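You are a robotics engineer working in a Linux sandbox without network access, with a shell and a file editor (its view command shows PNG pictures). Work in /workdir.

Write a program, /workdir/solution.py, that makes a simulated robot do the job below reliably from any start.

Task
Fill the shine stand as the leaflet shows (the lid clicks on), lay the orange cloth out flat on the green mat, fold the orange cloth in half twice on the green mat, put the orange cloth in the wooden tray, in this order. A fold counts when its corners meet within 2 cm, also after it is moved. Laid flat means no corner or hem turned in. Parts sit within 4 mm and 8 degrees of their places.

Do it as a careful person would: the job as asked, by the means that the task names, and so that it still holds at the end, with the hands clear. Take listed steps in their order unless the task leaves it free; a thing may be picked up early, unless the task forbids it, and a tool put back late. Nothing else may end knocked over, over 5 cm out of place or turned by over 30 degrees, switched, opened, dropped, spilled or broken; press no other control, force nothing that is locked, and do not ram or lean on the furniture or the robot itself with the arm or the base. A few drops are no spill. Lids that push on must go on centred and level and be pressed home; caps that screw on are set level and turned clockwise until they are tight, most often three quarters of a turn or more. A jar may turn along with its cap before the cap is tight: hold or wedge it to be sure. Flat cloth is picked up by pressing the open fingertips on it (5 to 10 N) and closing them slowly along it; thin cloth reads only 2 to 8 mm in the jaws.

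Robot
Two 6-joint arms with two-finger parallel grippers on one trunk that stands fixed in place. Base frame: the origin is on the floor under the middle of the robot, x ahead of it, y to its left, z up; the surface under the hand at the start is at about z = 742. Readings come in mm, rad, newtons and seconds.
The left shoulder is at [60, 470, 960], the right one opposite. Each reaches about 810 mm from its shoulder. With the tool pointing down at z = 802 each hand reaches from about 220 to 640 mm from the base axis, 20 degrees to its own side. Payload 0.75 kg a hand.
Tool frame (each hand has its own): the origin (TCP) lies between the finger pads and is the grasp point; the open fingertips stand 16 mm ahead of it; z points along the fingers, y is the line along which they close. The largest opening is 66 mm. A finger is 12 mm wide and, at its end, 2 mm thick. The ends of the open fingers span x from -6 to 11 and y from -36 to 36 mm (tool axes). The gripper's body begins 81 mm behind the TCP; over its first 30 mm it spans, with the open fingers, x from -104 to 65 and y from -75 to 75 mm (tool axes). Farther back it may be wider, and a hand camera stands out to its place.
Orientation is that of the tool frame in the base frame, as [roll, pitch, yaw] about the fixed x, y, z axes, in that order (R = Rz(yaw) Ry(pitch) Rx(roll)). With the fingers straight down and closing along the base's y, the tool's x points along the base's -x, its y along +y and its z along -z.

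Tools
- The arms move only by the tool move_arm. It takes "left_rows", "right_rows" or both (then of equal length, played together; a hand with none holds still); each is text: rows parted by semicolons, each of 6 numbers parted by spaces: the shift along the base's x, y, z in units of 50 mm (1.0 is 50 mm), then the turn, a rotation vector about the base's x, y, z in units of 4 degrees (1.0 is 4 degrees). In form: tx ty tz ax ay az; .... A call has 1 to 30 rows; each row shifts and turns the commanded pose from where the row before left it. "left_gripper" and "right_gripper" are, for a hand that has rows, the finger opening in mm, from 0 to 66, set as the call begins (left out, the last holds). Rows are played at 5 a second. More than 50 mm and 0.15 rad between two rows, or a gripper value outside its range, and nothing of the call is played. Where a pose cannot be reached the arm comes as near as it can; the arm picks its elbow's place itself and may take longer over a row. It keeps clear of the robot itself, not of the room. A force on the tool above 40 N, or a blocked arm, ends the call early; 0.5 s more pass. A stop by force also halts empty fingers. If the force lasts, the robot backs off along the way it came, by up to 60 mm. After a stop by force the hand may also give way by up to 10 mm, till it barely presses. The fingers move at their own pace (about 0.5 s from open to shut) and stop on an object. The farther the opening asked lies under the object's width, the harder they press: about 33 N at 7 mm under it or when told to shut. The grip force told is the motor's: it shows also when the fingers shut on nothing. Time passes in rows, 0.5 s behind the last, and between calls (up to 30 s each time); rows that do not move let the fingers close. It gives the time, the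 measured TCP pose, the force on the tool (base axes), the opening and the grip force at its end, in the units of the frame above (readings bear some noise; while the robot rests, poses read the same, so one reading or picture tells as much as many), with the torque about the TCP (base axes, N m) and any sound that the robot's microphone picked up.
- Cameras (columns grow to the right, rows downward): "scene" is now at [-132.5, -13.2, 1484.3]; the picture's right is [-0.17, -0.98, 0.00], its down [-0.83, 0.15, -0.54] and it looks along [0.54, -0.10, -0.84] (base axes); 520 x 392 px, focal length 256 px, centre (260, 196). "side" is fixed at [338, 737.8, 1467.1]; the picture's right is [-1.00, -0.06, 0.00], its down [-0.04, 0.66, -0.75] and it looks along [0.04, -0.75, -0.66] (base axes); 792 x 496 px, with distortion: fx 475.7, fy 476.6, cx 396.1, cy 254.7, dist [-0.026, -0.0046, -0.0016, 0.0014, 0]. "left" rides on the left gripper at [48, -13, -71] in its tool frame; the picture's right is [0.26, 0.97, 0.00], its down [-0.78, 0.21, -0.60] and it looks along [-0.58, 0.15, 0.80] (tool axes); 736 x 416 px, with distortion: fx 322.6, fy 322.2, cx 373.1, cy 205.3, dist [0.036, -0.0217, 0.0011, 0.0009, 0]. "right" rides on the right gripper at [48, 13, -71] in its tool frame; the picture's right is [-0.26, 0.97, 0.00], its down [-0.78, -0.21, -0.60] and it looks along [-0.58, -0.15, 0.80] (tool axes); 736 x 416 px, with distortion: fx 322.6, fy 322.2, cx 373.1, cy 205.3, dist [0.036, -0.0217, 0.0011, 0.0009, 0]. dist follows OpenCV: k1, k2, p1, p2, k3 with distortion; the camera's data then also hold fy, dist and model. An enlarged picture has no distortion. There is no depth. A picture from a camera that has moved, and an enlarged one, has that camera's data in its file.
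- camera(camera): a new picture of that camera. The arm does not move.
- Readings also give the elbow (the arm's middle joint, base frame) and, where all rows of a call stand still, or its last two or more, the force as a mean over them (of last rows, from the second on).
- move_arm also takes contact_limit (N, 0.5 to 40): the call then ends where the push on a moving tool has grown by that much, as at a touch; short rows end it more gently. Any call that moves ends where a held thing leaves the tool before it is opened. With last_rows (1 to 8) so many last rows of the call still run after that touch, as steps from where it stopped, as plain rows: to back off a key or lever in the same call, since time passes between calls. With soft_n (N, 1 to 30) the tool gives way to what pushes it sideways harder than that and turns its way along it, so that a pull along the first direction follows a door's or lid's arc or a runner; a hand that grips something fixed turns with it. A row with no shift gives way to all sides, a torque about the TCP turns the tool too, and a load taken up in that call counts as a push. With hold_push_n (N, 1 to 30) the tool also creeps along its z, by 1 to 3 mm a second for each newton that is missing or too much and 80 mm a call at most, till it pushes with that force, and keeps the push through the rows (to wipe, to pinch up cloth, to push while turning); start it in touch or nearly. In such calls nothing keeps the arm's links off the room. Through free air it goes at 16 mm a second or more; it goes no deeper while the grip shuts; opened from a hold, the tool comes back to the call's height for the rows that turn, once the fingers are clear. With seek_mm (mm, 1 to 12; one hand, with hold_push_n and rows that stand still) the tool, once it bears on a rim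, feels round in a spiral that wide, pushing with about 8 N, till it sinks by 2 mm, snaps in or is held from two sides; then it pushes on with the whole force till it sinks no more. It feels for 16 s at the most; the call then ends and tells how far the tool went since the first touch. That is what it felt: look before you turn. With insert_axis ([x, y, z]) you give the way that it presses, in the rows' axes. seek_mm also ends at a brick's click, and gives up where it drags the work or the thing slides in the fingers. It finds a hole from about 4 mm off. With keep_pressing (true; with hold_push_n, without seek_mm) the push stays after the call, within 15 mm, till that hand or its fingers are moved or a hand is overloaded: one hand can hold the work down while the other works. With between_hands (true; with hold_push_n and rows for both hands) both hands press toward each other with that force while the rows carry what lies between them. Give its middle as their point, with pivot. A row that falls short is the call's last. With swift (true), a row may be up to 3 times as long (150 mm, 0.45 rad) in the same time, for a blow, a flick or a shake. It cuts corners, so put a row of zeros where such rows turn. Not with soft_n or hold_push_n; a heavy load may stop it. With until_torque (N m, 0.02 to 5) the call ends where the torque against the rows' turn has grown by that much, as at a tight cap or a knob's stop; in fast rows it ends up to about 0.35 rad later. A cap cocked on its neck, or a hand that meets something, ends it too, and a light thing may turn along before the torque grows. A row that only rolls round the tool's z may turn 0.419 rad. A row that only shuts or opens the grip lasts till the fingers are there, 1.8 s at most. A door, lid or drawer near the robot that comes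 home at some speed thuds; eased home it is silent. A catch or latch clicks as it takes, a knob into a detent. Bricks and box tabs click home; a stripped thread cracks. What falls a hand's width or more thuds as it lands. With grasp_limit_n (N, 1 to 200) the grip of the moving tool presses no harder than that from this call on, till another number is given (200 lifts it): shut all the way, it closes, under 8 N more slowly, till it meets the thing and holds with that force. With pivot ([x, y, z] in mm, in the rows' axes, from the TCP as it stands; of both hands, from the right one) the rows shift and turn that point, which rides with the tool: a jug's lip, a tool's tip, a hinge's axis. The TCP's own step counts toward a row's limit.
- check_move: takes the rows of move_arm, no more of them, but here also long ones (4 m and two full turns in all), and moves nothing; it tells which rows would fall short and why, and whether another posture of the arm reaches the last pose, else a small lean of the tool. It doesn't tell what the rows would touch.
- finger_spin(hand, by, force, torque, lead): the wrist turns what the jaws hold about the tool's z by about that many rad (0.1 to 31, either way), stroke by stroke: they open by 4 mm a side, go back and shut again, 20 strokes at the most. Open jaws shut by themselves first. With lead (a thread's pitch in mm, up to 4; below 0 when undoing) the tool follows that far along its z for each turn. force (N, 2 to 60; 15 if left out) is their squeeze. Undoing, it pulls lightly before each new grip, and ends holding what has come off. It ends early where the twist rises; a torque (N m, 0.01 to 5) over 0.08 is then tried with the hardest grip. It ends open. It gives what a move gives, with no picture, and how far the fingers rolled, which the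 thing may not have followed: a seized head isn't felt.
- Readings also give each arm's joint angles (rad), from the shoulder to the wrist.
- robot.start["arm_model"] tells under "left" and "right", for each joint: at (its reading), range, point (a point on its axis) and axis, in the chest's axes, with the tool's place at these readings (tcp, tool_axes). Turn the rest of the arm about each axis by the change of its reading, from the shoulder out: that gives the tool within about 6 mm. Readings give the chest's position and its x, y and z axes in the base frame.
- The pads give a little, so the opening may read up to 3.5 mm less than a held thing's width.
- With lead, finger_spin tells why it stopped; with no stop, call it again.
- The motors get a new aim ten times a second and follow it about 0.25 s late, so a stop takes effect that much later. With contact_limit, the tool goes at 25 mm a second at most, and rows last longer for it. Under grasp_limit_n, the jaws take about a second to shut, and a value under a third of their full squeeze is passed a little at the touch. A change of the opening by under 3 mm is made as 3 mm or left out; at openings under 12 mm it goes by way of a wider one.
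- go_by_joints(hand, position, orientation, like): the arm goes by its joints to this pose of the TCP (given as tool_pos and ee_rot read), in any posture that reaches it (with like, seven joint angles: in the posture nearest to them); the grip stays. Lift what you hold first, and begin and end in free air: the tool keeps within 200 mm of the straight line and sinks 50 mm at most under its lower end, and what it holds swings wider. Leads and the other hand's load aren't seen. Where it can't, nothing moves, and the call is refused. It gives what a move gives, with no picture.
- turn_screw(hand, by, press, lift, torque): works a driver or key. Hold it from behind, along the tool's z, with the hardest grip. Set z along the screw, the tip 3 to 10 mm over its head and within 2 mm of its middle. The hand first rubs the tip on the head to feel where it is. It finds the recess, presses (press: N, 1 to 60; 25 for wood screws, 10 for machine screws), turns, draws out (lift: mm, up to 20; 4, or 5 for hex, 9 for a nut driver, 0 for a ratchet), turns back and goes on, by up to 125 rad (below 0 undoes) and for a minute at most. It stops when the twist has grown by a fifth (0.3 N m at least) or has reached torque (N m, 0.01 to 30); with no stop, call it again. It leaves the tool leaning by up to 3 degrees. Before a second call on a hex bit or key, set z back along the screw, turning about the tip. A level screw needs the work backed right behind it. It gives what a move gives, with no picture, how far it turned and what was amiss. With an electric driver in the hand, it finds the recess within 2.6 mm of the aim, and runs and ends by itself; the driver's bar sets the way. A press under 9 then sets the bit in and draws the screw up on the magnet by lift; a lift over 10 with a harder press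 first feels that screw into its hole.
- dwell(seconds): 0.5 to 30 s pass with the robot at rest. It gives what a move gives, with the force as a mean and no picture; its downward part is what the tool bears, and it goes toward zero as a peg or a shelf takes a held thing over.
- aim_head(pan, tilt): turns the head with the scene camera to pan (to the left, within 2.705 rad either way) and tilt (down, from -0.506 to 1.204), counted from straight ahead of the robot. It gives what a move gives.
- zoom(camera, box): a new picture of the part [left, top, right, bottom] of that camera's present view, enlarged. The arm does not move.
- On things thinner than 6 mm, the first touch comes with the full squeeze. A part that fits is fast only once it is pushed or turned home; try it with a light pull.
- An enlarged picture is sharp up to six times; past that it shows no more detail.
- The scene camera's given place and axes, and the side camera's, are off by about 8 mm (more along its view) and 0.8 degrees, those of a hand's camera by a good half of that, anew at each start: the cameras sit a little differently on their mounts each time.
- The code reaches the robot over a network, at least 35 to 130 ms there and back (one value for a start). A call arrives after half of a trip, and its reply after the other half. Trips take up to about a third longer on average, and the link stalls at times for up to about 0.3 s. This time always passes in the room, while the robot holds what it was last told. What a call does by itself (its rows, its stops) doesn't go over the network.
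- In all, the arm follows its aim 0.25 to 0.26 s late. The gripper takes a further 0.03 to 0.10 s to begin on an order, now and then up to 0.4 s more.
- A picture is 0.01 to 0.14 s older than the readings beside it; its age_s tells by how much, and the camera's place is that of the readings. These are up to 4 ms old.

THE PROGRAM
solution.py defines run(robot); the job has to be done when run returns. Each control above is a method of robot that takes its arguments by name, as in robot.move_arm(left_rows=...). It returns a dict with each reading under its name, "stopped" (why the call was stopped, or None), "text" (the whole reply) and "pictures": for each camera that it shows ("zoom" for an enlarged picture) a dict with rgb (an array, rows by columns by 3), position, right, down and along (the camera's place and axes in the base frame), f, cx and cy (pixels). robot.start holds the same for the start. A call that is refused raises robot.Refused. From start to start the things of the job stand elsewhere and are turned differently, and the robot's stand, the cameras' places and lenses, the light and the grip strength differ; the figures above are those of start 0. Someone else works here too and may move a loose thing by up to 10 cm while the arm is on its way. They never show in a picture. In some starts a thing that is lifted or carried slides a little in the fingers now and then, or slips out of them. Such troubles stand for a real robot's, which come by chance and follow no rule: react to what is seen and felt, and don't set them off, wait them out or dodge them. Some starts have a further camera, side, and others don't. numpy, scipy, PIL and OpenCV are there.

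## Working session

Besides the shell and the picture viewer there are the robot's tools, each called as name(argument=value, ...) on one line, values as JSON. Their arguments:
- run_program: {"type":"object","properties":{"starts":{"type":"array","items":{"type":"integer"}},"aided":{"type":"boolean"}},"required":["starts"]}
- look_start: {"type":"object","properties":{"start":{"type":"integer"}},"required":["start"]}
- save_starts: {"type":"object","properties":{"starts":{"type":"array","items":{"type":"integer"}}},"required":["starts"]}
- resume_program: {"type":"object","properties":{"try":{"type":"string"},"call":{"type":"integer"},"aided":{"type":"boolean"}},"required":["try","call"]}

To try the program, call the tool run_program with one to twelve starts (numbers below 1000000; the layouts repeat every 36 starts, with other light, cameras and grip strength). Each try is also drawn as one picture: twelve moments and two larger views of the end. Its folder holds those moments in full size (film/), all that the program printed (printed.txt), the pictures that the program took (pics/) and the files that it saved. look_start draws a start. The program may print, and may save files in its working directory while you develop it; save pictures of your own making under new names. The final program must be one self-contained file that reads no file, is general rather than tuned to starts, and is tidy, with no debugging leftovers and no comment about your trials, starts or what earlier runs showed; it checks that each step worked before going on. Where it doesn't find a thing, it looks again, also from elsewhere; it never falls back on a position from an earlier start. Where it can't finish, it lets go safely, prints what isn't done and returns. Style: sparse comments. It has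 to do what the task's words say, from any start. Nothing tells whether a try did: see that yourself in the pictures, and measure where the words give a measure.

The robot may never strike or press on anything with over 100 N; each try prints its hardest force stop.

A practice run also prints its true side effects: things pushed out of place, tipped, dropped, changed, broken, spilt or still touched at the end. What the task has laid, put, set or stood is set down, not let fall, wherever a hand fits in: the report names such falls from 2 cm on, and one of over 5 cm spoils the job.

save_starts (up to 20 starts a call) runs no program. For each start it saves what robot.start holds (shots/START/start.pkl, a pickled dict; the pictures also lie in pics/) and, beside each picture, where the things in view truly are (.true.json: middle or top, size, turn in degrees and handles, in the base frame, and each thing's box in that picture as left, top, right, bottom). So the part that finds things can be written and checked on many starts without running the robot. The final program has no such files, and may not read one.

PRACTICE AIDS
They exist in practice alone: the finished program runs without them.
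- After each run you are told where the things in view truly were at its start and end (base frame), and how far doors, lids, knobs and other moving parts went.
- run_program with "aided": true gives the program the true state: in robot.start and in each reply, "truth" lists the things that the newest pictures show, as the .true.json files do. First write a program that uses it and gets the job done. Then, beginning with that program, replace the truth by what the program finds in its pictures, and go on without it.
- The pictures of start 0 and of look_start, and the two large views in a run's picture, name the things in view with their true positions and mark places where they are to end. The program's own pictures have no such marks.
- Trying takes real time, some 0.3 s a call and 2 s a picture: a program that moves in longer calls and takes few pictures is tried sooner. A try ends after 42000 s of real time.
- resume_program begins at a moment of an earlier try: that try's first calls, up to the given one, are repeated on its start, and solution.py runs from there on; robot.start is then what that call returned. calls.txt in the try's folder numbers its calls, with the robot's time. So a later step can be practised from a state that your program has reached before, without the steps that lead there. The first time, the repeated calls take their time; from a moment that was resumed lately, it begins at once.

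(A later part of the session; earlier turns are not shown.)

View /workdir/tmp/v.png

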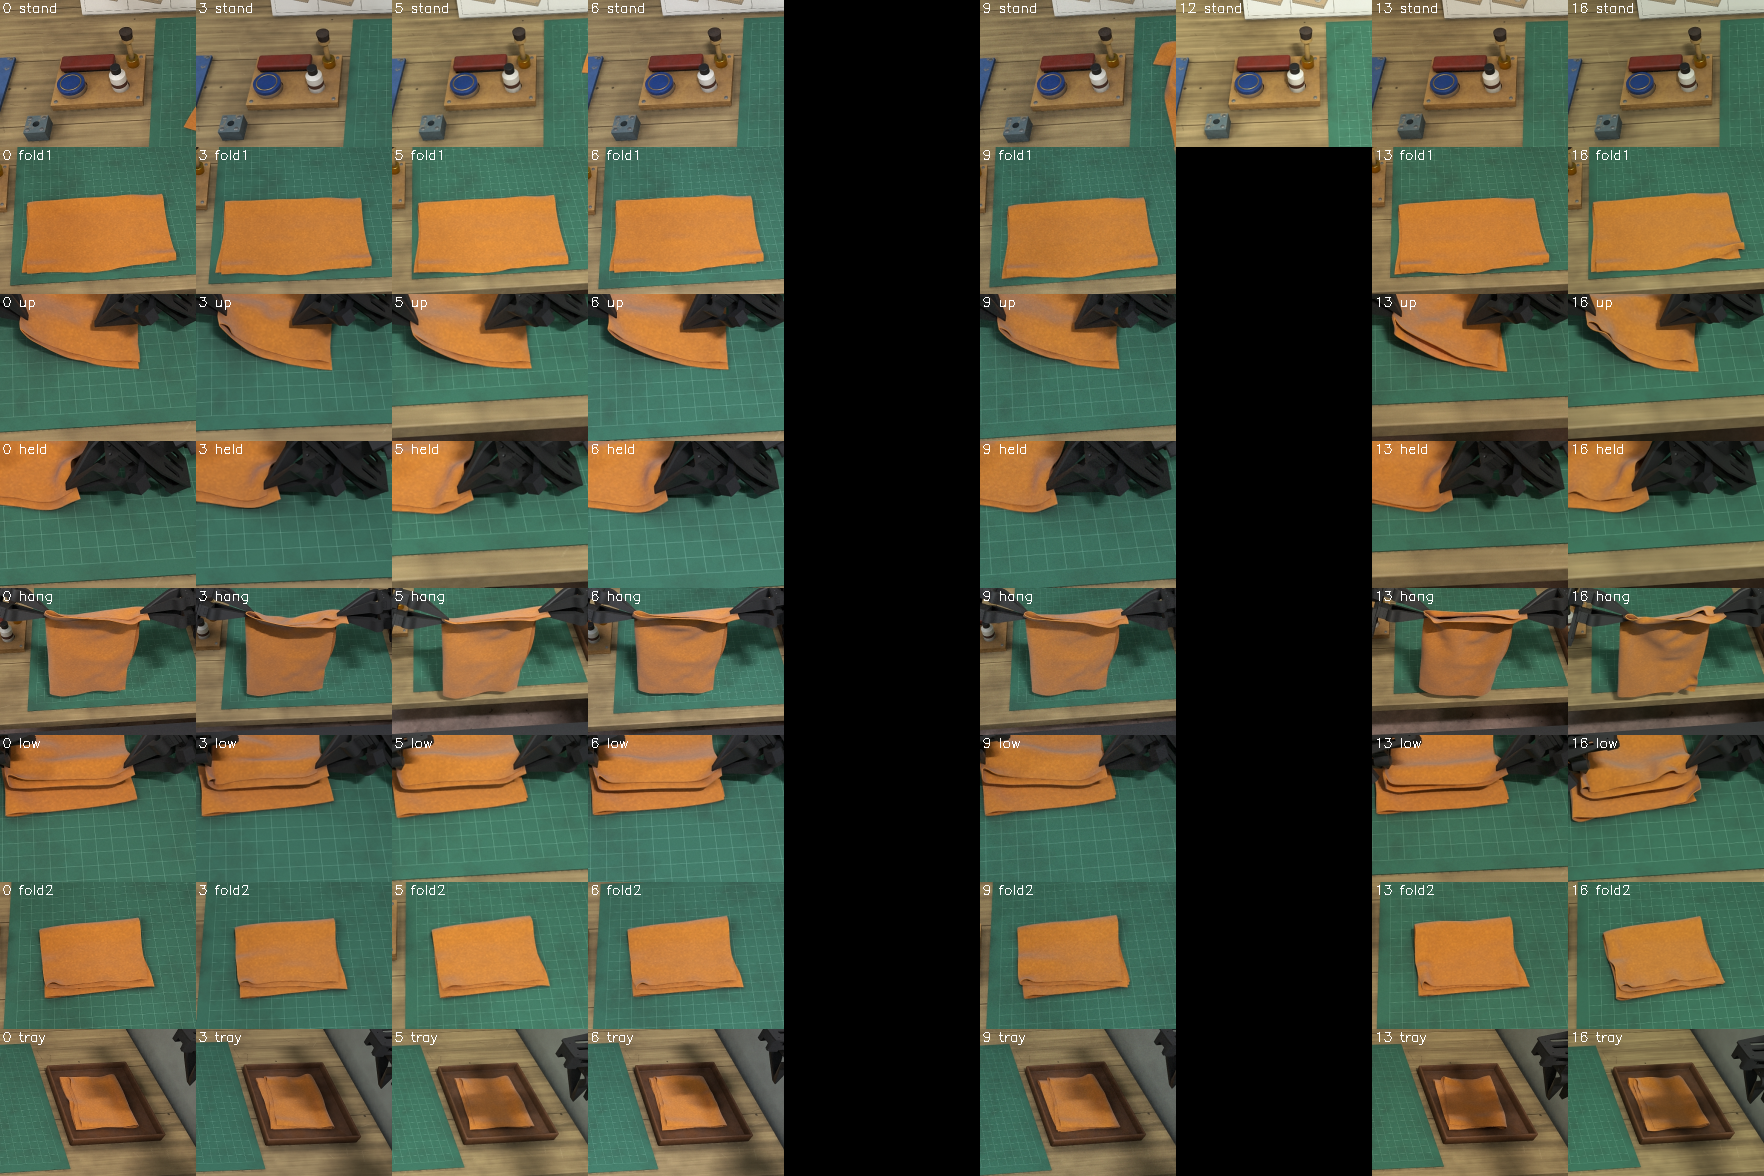

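```bash
cd /workdir && cat src/cloth.py
```

```text
from devlib import *
from calib import *
from clothvis import *
from things import *
from pair import *

# ---------------------------------------------------------------- handling the cloth

BITE, INSET = 36.0, 16.0  # how much cloth a pinch takes up, and how far from a corner it is made
HALF_FOLDED = np.array([148, 88, 0])  # half the sides of the cloth when it is folded once
HOLDING = 0.8  # least jaw reading with cloth between the fingers
SCOOP = 42.0  # the least slope at which the hand clears the mat
P = dict(dy=-13.5, turn=1.3, over=5, o=56, deep=25, x=26, yaw=-66, roll=50, lx=32, bite=19, pull=6, entry=20, slack=0, px=-5, py=1, pin=64, pinyaw=1.2, jaw=26, slope=38, under=19, z0=1.5, zig=12)


class Mishap(Trouble):
    """Something that a new attempt may put right."""


class Miss(Mishap):
    """A mishap that leaves the cloth's folds as they were."""


def hem_frame(a, b):
    """The frame between two points, with a on its +y side."""
    return Pose(at_height((a + b) / 2, MAT_Z), rot_z(heading(a - b) - np.pi / 2))


def touching(arm, tip, yaw):
    axes = arm.easy_tool(tip + FINGERTIP[2] * UP, yaw).R
    return Pose(tip - axes @ FINGERTIP + 6 * abs(axes[2, 0]) * UP, axes)


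def scooping(frame, spot, roll=0.0, opening=0.0, slope=SCOOP, yaw=0.0):
    """The hand pointing along the frame's y and down, with its lower fingertip at spot."""
    roll, slope, yaw = np.radians([roll, slope, yaw])
    axes = frame.R @ rot_z(yaw) @ rot([-np.pi / 2 - slope, 0, 0]) @ rot_z(np.pi + roll)
    return Pose(frame.apply(spot) - axes @ (FINGERTIP - [0, opening / 2, 0]), axes)


class Hem:
    """An edge of the cloth between the two hands; the x of its frames points into the cloth."""

    def __init__(self, rig, span):
        self.rig, self.span = rig, span

    def at(self, frame, x, z, roll=0.0, wider=0.0):
        half = (self.span + wider) / 2
        return hands_at(self.rig.arms, frame, [[x, half, z], [x, -half, z]], np.radians(roll))

    def go(self, *stations, **options):
        go(self.rig, *stations, **options)

    def carry(self, frame, *places, **options):
        carry(self.rig, *(self.at(frame, *place) for place in places), **options)

    def release(self, frame):
        self.carry(frame, (28, 16.5, 35), step=8)
        self.go(self.at(frame, 28, 16.5, 35), grip=44)
        self.go({arm: arm.aim.shifted(-35 * arm.aim.R[:, 2]) for arm in self.rig.arms}, step=12)
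        self.leave(frame, 40)

    def leave(self, frame, x):
        self.go(self.at(frame, x, 70), self.at(frame, x, 150, wider=40), step=25)
        self.rig.park()


def go(rig, *stations, **options):
    if not rig.move({arm: [station[arm] for station in stations] for arm in stations[0]}, **options):
        raise Mishap("a move was cut short")


def carry(rig, *stations, **options):
    go(rig, *stations, **options)
    if min(arm.opening for arm in stations[0]) < HOLDING:
        raise Mishap("the cloth slipped out of the fingers")


def raised(station, height):
    return {arm: arm.eased(pose.shifted(height * UP), 9) for arm, pose in station.items()}


def let_go(rig):
    """Lowers any cloth that is held, opens the hands and takes them clear."""
    holding = [arm for arm in rig.arms if HOLDING < arm.opening < 13]
    if holding:
        room = min(arm.aim.apply(hand_points(40))[:, 2].min() for arm in holding) - MAT_Z
        rig.move({arm: [arm.eased(arm.aim.shifted(min(26 - room, 0) * UP))] for arm in holding}, step=15)
        rig.move({arm: [arm.aim] for arm in holding}, grip=40)
    for arm in rig.arms:
        if arm.aim.p[2] < MAT_Z + 160:
            back = arm.aim.shifted(-40 * arm.aim.R[:, 2])
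            rig.move({arm: [arm.eased(back), arm.eased(back.shifted(100 * UP))]}, step=15)
    rig.park()


class Folding:
    def __init__(self, rig, mat):
        self.rig, self.mat = rig, mat
        self.left, self.right = rig.arms
        self.faces_tray = False

    def see(self, point=None, radius=330, height=2):
        return see_cloth(self.rig, self.mat, point, radius, height)

    def press(self, shape, station, force):
        """Sets the fingertips on the cloth, unless it has been moved."""
        rig = self.rig
        go(rig, raised(station, 16))
        rig.settle(raised(station, 14), 1.5, 3)
        if shape and not shape.still_in(rig.head_view(shape.centre, 260), self.mat):
            raise Miss("the cloth was moved")
        go(rig, station, step=5, free=False)
        go(rig, station, rows=2, push=-force * UP)

    def pinch(self, shape, station, force=7.0, lift=33):
        self.press(shape, station, force)
        go(self.rig, station, rows=2, push=-force * UP, grip=0, grasp_limit_n=200)
        st(self.rig, 'shut', *station)  # DEV
        try:
            carry(self.rig, raised(station, lift), step=15)
        except Mishap:
            raise Miss("the pinch missed")
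        finally: st(self.rig, 'lift', *station)  # DEV

    def attempt(self, step, shape):
        for _ in range(3):
            try:
                return step(shape)
            except Miss as miss:
                print("Trying again:", miss)
                log('SAY', step.__name__, miss)  # DEV
                let_go(self.rig)
                shape = self.see()
        return step(shape)

    def take_corners(self, shape):
        """Pinches the two corners of the nearest short hem."""
        corners = [corner for corner in shape.corners if corner.angle < 2.2 and corner.bluntness < 8]
        pairs = [(a, b) for a in corners for b in corners if 230 < (b.index - a.index) % len(shape.edge) < 335]
        if not pairs:
            raise Miss("no two corners of the cloth are in sight")
        pair = min(pairs, key=lambda pair: pair[0].p[0] + pair[1].p[0] - pair[0].p[1] + pair[1].p[1])
        grips = {}
        for arm, corner, side in zip(self.rig.arms, pair, (1, -1)):
            frame = Pose(corner.p, rot_z(corner.inward + side * np.pi / 4))
            grips[arm] = hand_at(arm, frame, [BITE / 2 - 2, -side * INSET, 1.5], side)
        go(self.rig, raised(grips, 110), grip=BITE + 4)
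        self.pinch(shape, grips)

    def over_hem(self, shape, x, opening):
        """Brings the hands over the near corners, x from the hem; returns the hem's frame and the hem."""
        left, right = (corner.p for corner in shape.extremes()[:2])
        frame, hem = hem_frame(left, right), Hem(self.rig, norm(left - right) - 2 * INSET)
        hem.go(hem.at(frame, x, 150, wider=60), hem.at(frame, x, 70, wider=10), grip=opening)
        return frame, hem

    def take_top_layer(self, shape):
        """Pinches the upper corners of the folded cloth, with all four fingers on that layer."""
        frame, hem = self.over_hem(shape, 29, BITE + 4)
        self.pinch(shape, hem.at(frame @ Pose([0, -4, 0]), 29, 3, wider=-8))

    def spread(self, shape):
        """Lifts the cloth by two corners and lays it down from the far end."""
        rig, mat = self.rig, self.mat
        if shape.measures(CLOTH_WIDTH + 25, CLOTH_LENGTH / 2 + 13, 28):
            if np.diff(shape.box()[1]) < 0:
                shape = self.turn_back(shape)
            self.take_top_layer(shape)
        else:
            self.take_corners(shape)
        hem = Hem(rig, CLOTH_WIDTH - 2 * INSET - 4)
        remote = np.interp(norm((mat.p - self.left.shoulder)[:2]), [720, 790], [0, 1])
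        frame = mat @ Pose([max(-217 + 17 * remote, 250 - mat.p[0]), -8, 0], rot_z(0.13 * remote))
        start = frame @ Pose([0, 12 - 8 * remote, 0])
        aside = start.local(self.left.shoulder) - [0, hem.span / 2, 0]
        far = min(425 - 10 * remote, mat.p[0] + 205 - frame.p[0], aside[0] + np.sqrt(790 ** 2 - aside[1] ** 2))
        hem.carry(start, (170, 200), (230, 350), (far, 346), step=30, rest=7)
        hem.go(hem.at(start, far, 329), hem.at(start, min(far - 60, 340), 282), hem.at(frame, 100, 70), step=25)
        hem.carry(frame, (62, 40, 35), step=18)
        hem.release(frame @ Pose([10, 0, 0]))
        return self.see()

    def smooth(self, shape):
        """Stretches the creases out of the near corners by opening the fingers on them."""
        frame, hem = self.over_hem(shape, 21, 31)
        self.press(shape, hem.at(frame, 21, 1.5), 6)
        hem.go(hem.at(frame, 18, 1.5), rows=2, push=-6 * UP, grip=42)
        hem.leave(frame, 18)
        return self.see()

    def flatten(self, shape):
        for _ in range(2):
            if shape.area > 0.92 * CLOTH_WIDTH * CLOTH_LENGTH:
                shape = self.smooth(shape)
                if shape.is_flat():
                    return shape
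        raise Mishap("the cloth does not lie flat")

    def fold_once(self, shape):
        """Lifts the near hem, lays the far one down in front, and brings the near one back onto it."""
        if not shape.is_flat():
            shape = self.flatten(shape)
        frame, hem = self.over_hem(shape, BITE / 2 - 2, BITE + 4)
        self.pinch(shape, hem.at(frame, BITE / 2 - 2, 1.5))
        hem.span -= 5
        hem.carry(frame, (110, 170), (130, 300), (120, 352), step=30)
        place = Pose([max(360, self.mat.p[0] - 150), min(-60, self.mat.p[1] + 50), MAT_Z], self.mat.R)
        hang, half = CLOTH_LENGTH - BITE, CLOTH_LENGTH / 2
        hem.carry(place, (-85, hang + 40), step=30, rest=5)
        # The hanging hem is brushed along the mat, so that it cannot tuck under.
        hem.carry(place, (-85, hang + 24), (33, hang - 25), (half + 8, hang - half + 12), step=25, rest=2)
        laid = self.see(place.p, 200)
        ends = [laid.corner_toward(place, (-1, side)).p for side in (1, -1)]
        note(self, 'lay1', laid, place, ends)  # DEV
        frame = hem_frame(*ends) @ Pose([-P['over'], P['dy'], 0], rot_z(np.radians(P['turn'])))
        hem.carry(frame, (120, 108), (79, 76, 17), (50, 44, 35), step=18)
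        hem.release(frame)
        shape = self.see(place.apply([60, 0, 0]), 210, 4)
        gaps = norm(shape.edge[[corner.index for corner in shape.extremes()[:2]]] - ends)
        if gaps.max() > 21 or not shape.is_folded_once():
            note(self, 'bad1', shape, self.mat)  # DEV
            raise Mishap("the corners of the first fold do not meet")
        return shape

    def swing(self, shape, start, goal):
        """Slides the folded cloth from pose to pose under two fingertips; its hems are on their -y side."""
        rig = self.rig

        def on(part):
            frame = start.moved(part * start.twist_to(goal))
            reach, (x, y, _) = np.abs(frame.R) @ HALF_FOLDED, frame.p
            if part:
                frame = Pose([max(x, 295 + reach[0]), min(y, self.mat.p[1] + 222 - reach[1]), MAT_Z], frame.R)
            return {arm: touching(arm, frame.apply(spot), frame.yaw + np.pi / 4)
                    for arm, spot in zip(rig.arms, ((-122, 7, 3), (97, 2, 3)))}

        go(rig, raised(on(0), 120), grip=0)
        self.press(shape, on(0), 6)
        go(rig, *map(on, np.linspace(0, 1, 25)[1:]), push=-6 * UP, rest=1)
        go(rig, raised(on(1), 20), raised(on(1), 120), step=20)
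        rig.park()
        turned = self.see(goal.p, 230, 3)
        if np.diff(turned.box()[1]) * np.diff(shape.box()[1]) > 0 or abs(turned.box()[0].yaw) > 0.25:
            raise Mishap("the cloth did not turn")
        return turned

    def turn(self, shape):
        """Turns the folded cloth till its hems lie to the right."""
        left, right = (corner.p for corner in shape.extremes()[:2])
        x, y, _ = self.mat.p
        goal = Pose([376, min(0.5 * y - 80, y + 0.3 * x - 143), MAT_Z] + HALF_FOLDED)
        return self.swing(shape, Pose(left, rot_z(heading(right - left))) @ Pose(HALF_FOLDED), goal)

    def turn_back(self, shape):
        goal = Pose([self.mat.p[0] - 70, min(-60, self.mat.p[1] + 50), MAT_Z], rot_z(-np.pi / 2))
        return self.swing(shape, shape.box()[0], goal)

    def dev(self, name, frame):  # DEV
        view = hand_view(self.rig, self.right); cv2.imwrite('v_%s.png' % name, view.rgb[..., ::-1]); keep(name, view, frame, true_corners(self), self.right.pose)  # DEV
        log('TR', name, I(frame.local(true_corners(self))), 'tip', I(frame.local(self.right.pose.apply(FINGERTIP))), 'lag', I(self.right.aim.twist_to(self.right.pose)[:3]), 'F', I(self.right.force), [round(a.opening, 1) for a in self.rig.arms])  # DEV

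    def pinching(self, frame, spot, tilt, roll=0.0):
        return hand_at(self.left, frame, spot, 0, *np.radians([roll, tilt]))

    def take_end(self, shape):
        """Lifts the near end by its fold, slips a finger under it and follows the edge to the corners."""
        rig, left, right = self.rig, self.left, self.right
        spine, near, far, _ = (corner.p for corner in shape.extremes())
        laid = Pose(near, rot_z(heading(far - near)))
        x = laid.local(spine)[0] + P['lx']
        corner, span = laid, laid.local(shape.edge_at(laid, x))[1] - P['bite']
        pin = {right: scooping(laid, [x, 55, 3], slope=44)}
        rig.jump(right, scooping(laid, [x, 30, 90], slope=38), True)
        go(rig, {left: self.pinching(laid, [x, span, 120], 15), **raised(pin, 50)}, grip={left: 2 * P['bite'] + 10, right: 0})
        self.press(shape, pin, 9)
        self.pinch(None, {left: self.pinching(laid, [x, span, 2.5], 4)}, 6, 12)
        carry(rig, {left: self.pinching(laid, [x, span - 12, 33], 22)}, {left: self.pinching(laid, [x, span - 24, 52], 42, 6)}, step=15)
        self.dev('t0', corner)  # DEV
        go(rig, raised(pin, 30), step=12)
        top = laid.apply([x, span - P['pull'], 52])
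        carry(rig, {left: self.pinching(laid, laid.local(top), 42, 6)}, step=5)
        corner = Pose(self.see(near + [0, 50, 0], 130).corner_toward(laid, (-1, -1)).p, laid.R)
        x, y, _ = corner.local(top)
        snap(rig, 'up', near + [0, 50, 0], 130); log('TR up', I(corner.local(true_corners(self))), 'span', round(y), I(laid.local(corner.p)))  # DEV
        for entry in P['entry'] + np.array([0, -10]):
            held = self.trace(corner, x, y + 24, y - entry)
            if held:
                return (corner, y + 24, *held)
            go(rig, {right: scooping(corner, [P['x'], 18, 6], 0, 40, 40)}, {right: scooping(corner, [P['x'], -35, 12], 0, 40, 40)}, grip=40, step=10)
            carry(rig, {left: self.pinching(corner, [x, y, 52], 42, 6)}, step=10)
        raise Mishap("the corners could not be taken together")

    def trace(self, corner, lx, span, y):
        """Follows the lifted edge to its corners and grips them; returns how far they stand out of the grip."""
        rig, left, right = self.rig, self.left, self.right
        x = 0.7 * (lx - P['lx'])

        def tracing(x, y, z=8, yaw=P['yaw'], slope=38, roll=P['roll']):
            return scooping(corner, [x, y, z], roll, 66, slope, yaw)

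        go(rig, {right: tracing(-14, 10, 40, -45, 34, 5)}, {right: tracing(x - 20, y - 16, 22)}, grip=66, step=15)
        rig.settle({right: tracing(x - 16, y, 8)}, 2, 2)
        go(rig, {right: tracing(x + 32, y - 6, 8)}, step=8)
        self.dev('t1', corner); snap(rig, 'in', corner.p + [0, 70, 0], 130)  # DEV
        last = (P['x'], P['deep'], 6)
        go(rig, {left: self.pinching(corner, [lx, span - 9, 44], 30, -5), right: tracing(38, 30, 7, -55, 36, 0)}, step=5)
        self.dev('t2', corner)  # DEV
        go(rig, {left: self.pinching(corner, [lx, span - 5, 34], 24, -12), right: tracing(*last, 0, 40, 0)}, rows=12)
        self.dev('t3', corner)  # DEV
        go(rig, {right: scooping(corner, last, 0, 34, 40)}, rows=2, grip=0, grasp_limit_n=200)
        held = self.see(corner.p, 110, 21)
        ray = held.view.pose.p - at_height(held.corner_toward(corner, (-1, -1)).p, MAT_Z + 21)
        eye, ray = right.pose.local(held.view.pose.p), ray @ right.pose.R
        aside, _, deep = (eye - ray * eye[1] / ray[1] - FINGERTIP) * [1, 1, -1]
        true = (right.pose.local(true_corners(self))[[0, 3]] - FINGERTIP) * [1, 1, -1]  # DEV
        log('TR held', I([aside, deep]), I(true), round(right.opening, 1)); note(self, 'held', held, corner)  # DEV
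        if right.opening > 2.05 and aside + deep < 75 and deep > 8:
            return min(aside, 5 + 0.72 * aside), min(deep, 38)
        return None

    def fold_again(self, shape):
        """Lifts the near end, lays the far one down in front, and brings the near one back onto it."""
        rig, left, right = self.rig, self.left, self.right
        corner, span, aside, deep = self.take_end(shape)

        def both(frame, x, z, skew=0.0):
            upright = np.interp(z, [15, 140], [0, 1])
            ahead = (P['lx'] - aside) * rot_y(upright * np.pi / 2)[:, 0]
            spot = ahead + [x + skew, span - deep - P['slack'], z]
            return {left: self.pinching(frame, spot, np.interp(z, [70, 250], [18, 72]), np.interp(z, [90, 280], [-20, 35])),
                    right: scooping(frame, [x, 0, z], 10 + 8 * upright, 0, SCOOP - 31 * upright)}

        start = Pose([370, min(corner.p[1] + 20, self.mat.p[1] - 25), MAT_Z], corner.R)
        hang, half = 300 - aside, 150
        carry(rig, both(corner @ Pose([0, 27, 0]), 45, 70), both(start, 90, 200), both(start, 80, hang + 35), step=25)
        carry(rig, both(start, -85, hang + 40), step=30, rest=5)
        keep('hang', snap(rig, 'hang', start.apply([-85, 70, 170]), 200), right.pose, true_corners(self), start); log('TR hang', I(start.local(true_corners(self))))  # DEV
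        carry(rig, *(both(start, x, hang + z) for x, z in ((-85, 24), (33, -8), (100, -60), (180, -138))), step=14, rest=2)
        laid = self.see(start.apply([70, 60, 0]), 150, 3)
        goal = laid.square_corner(corner, (-1, -1))
        note(self, 'apex', laid, goal)  # DEV
        skew = np.clip(goal.local(laid.corner_toward(corner, (-1, 1)).p)[0] - 4, -20, 10)
        offset, r = Pose([aside - P['px'], deep + P['py'], 0]), half + 2 - aside
        place = goal @ offset
        carry(rig, *(both(place, x * r, z * r, skew) for x, z in ((0.55, 0.78), (0.27, 0.52), (0.1, 0.3))), step=15)
        laid = self.see(goal.apply([0, 50, 0]), 130, 3)
        drift = goal.local(laid.square_corner(corner, (-1, -1)).p)
        note(self, 'low', laid, goal); log('TR drift', I(drift), round(skew))  # DEV
        goal = goal @ Pose([np.clip(drift[0], -4, 10), 0, 0])
        self.place = goal  # DEV
        place = goal @ offset
        carry(rig, both(place, 3, 20, skew), step=8)
        go(rig, {left: left.aim}, grip=30)
        go(rig, {left: left.aim.shifted(-35 * left.aim.R[:, 2])}, {left: left.aim.shifted([-20, 20, 110])}, step=12)
        rig.park(left)
        rig.settle({right: scooping(place, [0, 0, 14], 5)}, 1.0, 3)
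        go(rig, {right: scooping(place, [0, 0, 14], 5, 14)}, grip=14)
        go(rig, {right: scooping(place, [0, -deep - 16, 16], 5, 14)}, step=6)
        go(rig, {right: right.aim.shifted(90 * UP)})
        rig.park()
        shape = self.see(goal.apply([75, 85, 0]), 170, 6)
        log('is_folded2', I(shape.box()[1]), round(shape.area / shape.box()[1].prod(), 2), int(shape.creases(25)), int(shape.creases(35)), I(goal.local(shape.extremes()[1].p)))  # DEV
        if not shape.measures(CLOTH_LENGTH / 2 + 10, CLOTH_WIDTH / 2 + 18, 24):
            note(self, 'bad2', shape, self.mat)  # DEV
            raise Trouble("the corners of the second fold do not meet")
        return shape

    def fold(self):
        """Lays the cloth flat and folds it twice, starting afresh where a step goes wrong."""
        for _ in range(4):
            try:
                shape = self.see()
                for step in (self.spread, self.flatten, self.fold_once, self.turn, self.fold_again):
                    shape = self.attempt(step, shape)
                    report(self, step.__name__, shape)  # DEV
                return
            except Mishap as mishap:
                print("Laying the cloth out again:", mishap)
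                log('SAY', step.__name__, mishap)  # DEV
                let_go(self.rig)
        raise Trouble("the cloth could not be folded neatly")

    def find_tray(self):
        for radius in (260, 420):
            middle = self.mat.apply([0, -350, 0])
            pose, support = TRAY.search(self.rig.head_view(middle, radius), middle, (radius, radius))
            log('tray', round(support, 2), pose and self.mat.local(pose.p))  # DEV
            if support > TRAY.enough:
                return Pose(at_height(pose.p, MAT_Z), rot_z(wrap(pose.yaw, np.pi)))
        raise Trouble("the wooden tray was not found")

    def slide(self, shape, start, goal):
        """Slides the folded cloth from pose to pose under the open fingers."""
        rig, right = self.rig, self.right

        def on(part):
            return {right: hand_at(right, start.moved(part * start.twist_to(goal)), [10, 0, 5], 1)}

        go(rig, raised(on(0), 120), grip=60)
        self.press(shape, on(0), 7)
        go(rig, *map(on, np.linspace(0, 1, 21)[1:]), push=-7 * UP, rest=1)
        go(rig, raised(on(1), 20), raised(on(1), 120), step=20)
        rig.park()

    def face_tray(self, shape):
        """Turns the folded cloth till its last fold faces the tray."""
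        tray = self.find_tray()
        goal = Pose([np.clip(tray.p[0], 410, 460), min(-45, self.mat.p[1] + 120), MAT_Z], self.mat.R @ rot_z(-np.pi / 2))
        self.slide(shape, shape.box()[0] @ Pose(np.zeros(3), rot_z(-np.pi / 2 * self.faces_tray)), goal)
        self.faces_tray = True
        return self.see(goal.p, 170, 6)

    def stow(self, shape):
        """Pins the folded cloth, slips a finger under its last fold, and draws it into the tray by that."""
        rig, left, right = self.rig, self.left, self.right
        tray, box = self.find_tray(), shape.box()[0]
        spine = Pose(shape.edge_at(box @ Pose(np.zeros(3), rot_z(np.pi)), 0), box.R)

        def at(frame, y, z, slope, opening=0.0):
            return {right: scooping(frame, [0, y, z], 0, opening, slope)}

        pin = {left: touching(left, spine.apply([0, P['pin'], 6]), left.outward(spine.p) + P['pinyaw'])}
        go(rig, {**raised(pin, 110), **at(spine, -30, 110, 50, P['jaw'])}, grip={left: 0, right: P['jaw']})
        self.press(shape, pin, 8)
        go(rig, at(spine, -10, 12, P['slope'], P['jaw']))
        rig.settle(at(spine, -10, 9, P['slope'], P['jaw']), 1.5, 2)
        go(rig, at(spine, -7, P['z0'], P['slope'], P['jaw']), rows=2, free=False)
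        self.dev('s0', spine)  # DEV
        # Moving to and fro, the finger slides under the fold instead of pushing it along.
        go(rig, *(at(spine @ Pose([P['zig'] * x, 0, 0]), y, P['z0'] + max(y, 0) / 20, P['slope'], P['jaw'])
                  for x, y in zip((1, -1, 1, -1, 1, -1, 1, -1, 0), np.linspace(-4, P['under'], 9))), step=12, rest=1, free=False)
        self.dev('s1', spine); snap(rig, 'h1', spine.p, 90)  # DEV
        go(rig, {right: right.aim}, rows=2, grip=0, grasp_limit_n=200, free=False)
        if right.opening < HOLDING:
            raise Miss("the fold was not caught")
        self.dev('s2', spine); snap(rig, 'h3', spine.p, 90)  # DEV
        go(rig, raised(pin, 20), raised(pin, 120), step=20)
        rig.park(left)
        carry(rig, at(spine, 10, 30, 45), at(tray, 160, 50, 55), step=12)
        view = rig.head_view(tray.p, 260); hide_arm(view, right); keep('hover', view, tray)  # DEV
        carry(rig, at(tray, 80, 50, 60), at(tray, 0, 36, 68), step=12)
        snap(rig, 'h2', tray.apply([0, 80, 0]), 150); log('TR tow', spread(true_corners(self), 2), I(tray.local(true_corners(self))))  # DEV
        carry(rig, at(tray, -42, 20, 70), at(tray, -50, 9, 70), step=8)
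        go(rig, at(tray, -62, 9, 70, 22), grip=22)
        go(rig, at(tray, -74, 32, 75, 22), at(tray, -60, 130, 90), step=15)
        rig.park()
        return tray

    def put_away(self):
        for _ in range(3):
            try:
                shape = self.attempt(self.face_tray, self.see(None, 280, 6))
                report(self, 'face', shape)  # DEV
                tray = self.attempt(self.stow, shape)
            except Mishap as mishap:
                print("Trying again:", mishap)
                log('SAY stow', mishap)  # DEV
                let_go(self.rig)
                continue
            for _ in range(3):
                stowed = see_cloth_in_tray(self.rig, tray, shape)
                if stowed is None or box_distance(tray.local(stowed.centre), TRAY.half, 0) > -45:
                    break
                report(self, 'stow', stowed); log('in tray', round(box_distance(tray.local(stowed.edge), TRAY.half, 0).max()), I(stowed.box()[1]))  # DEV
                if box_distance(tray.local(stowed.edge), TRAY.half, 0).max() < -2:
                    return
                self.slide(None, *(Pose(p + 6 * UP, tray.R @ rot_z(-np.pi / 2)) for p in (stowed.centre, tray.p)))
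        raise Trouble("the cloth does not lie in the tray")
```

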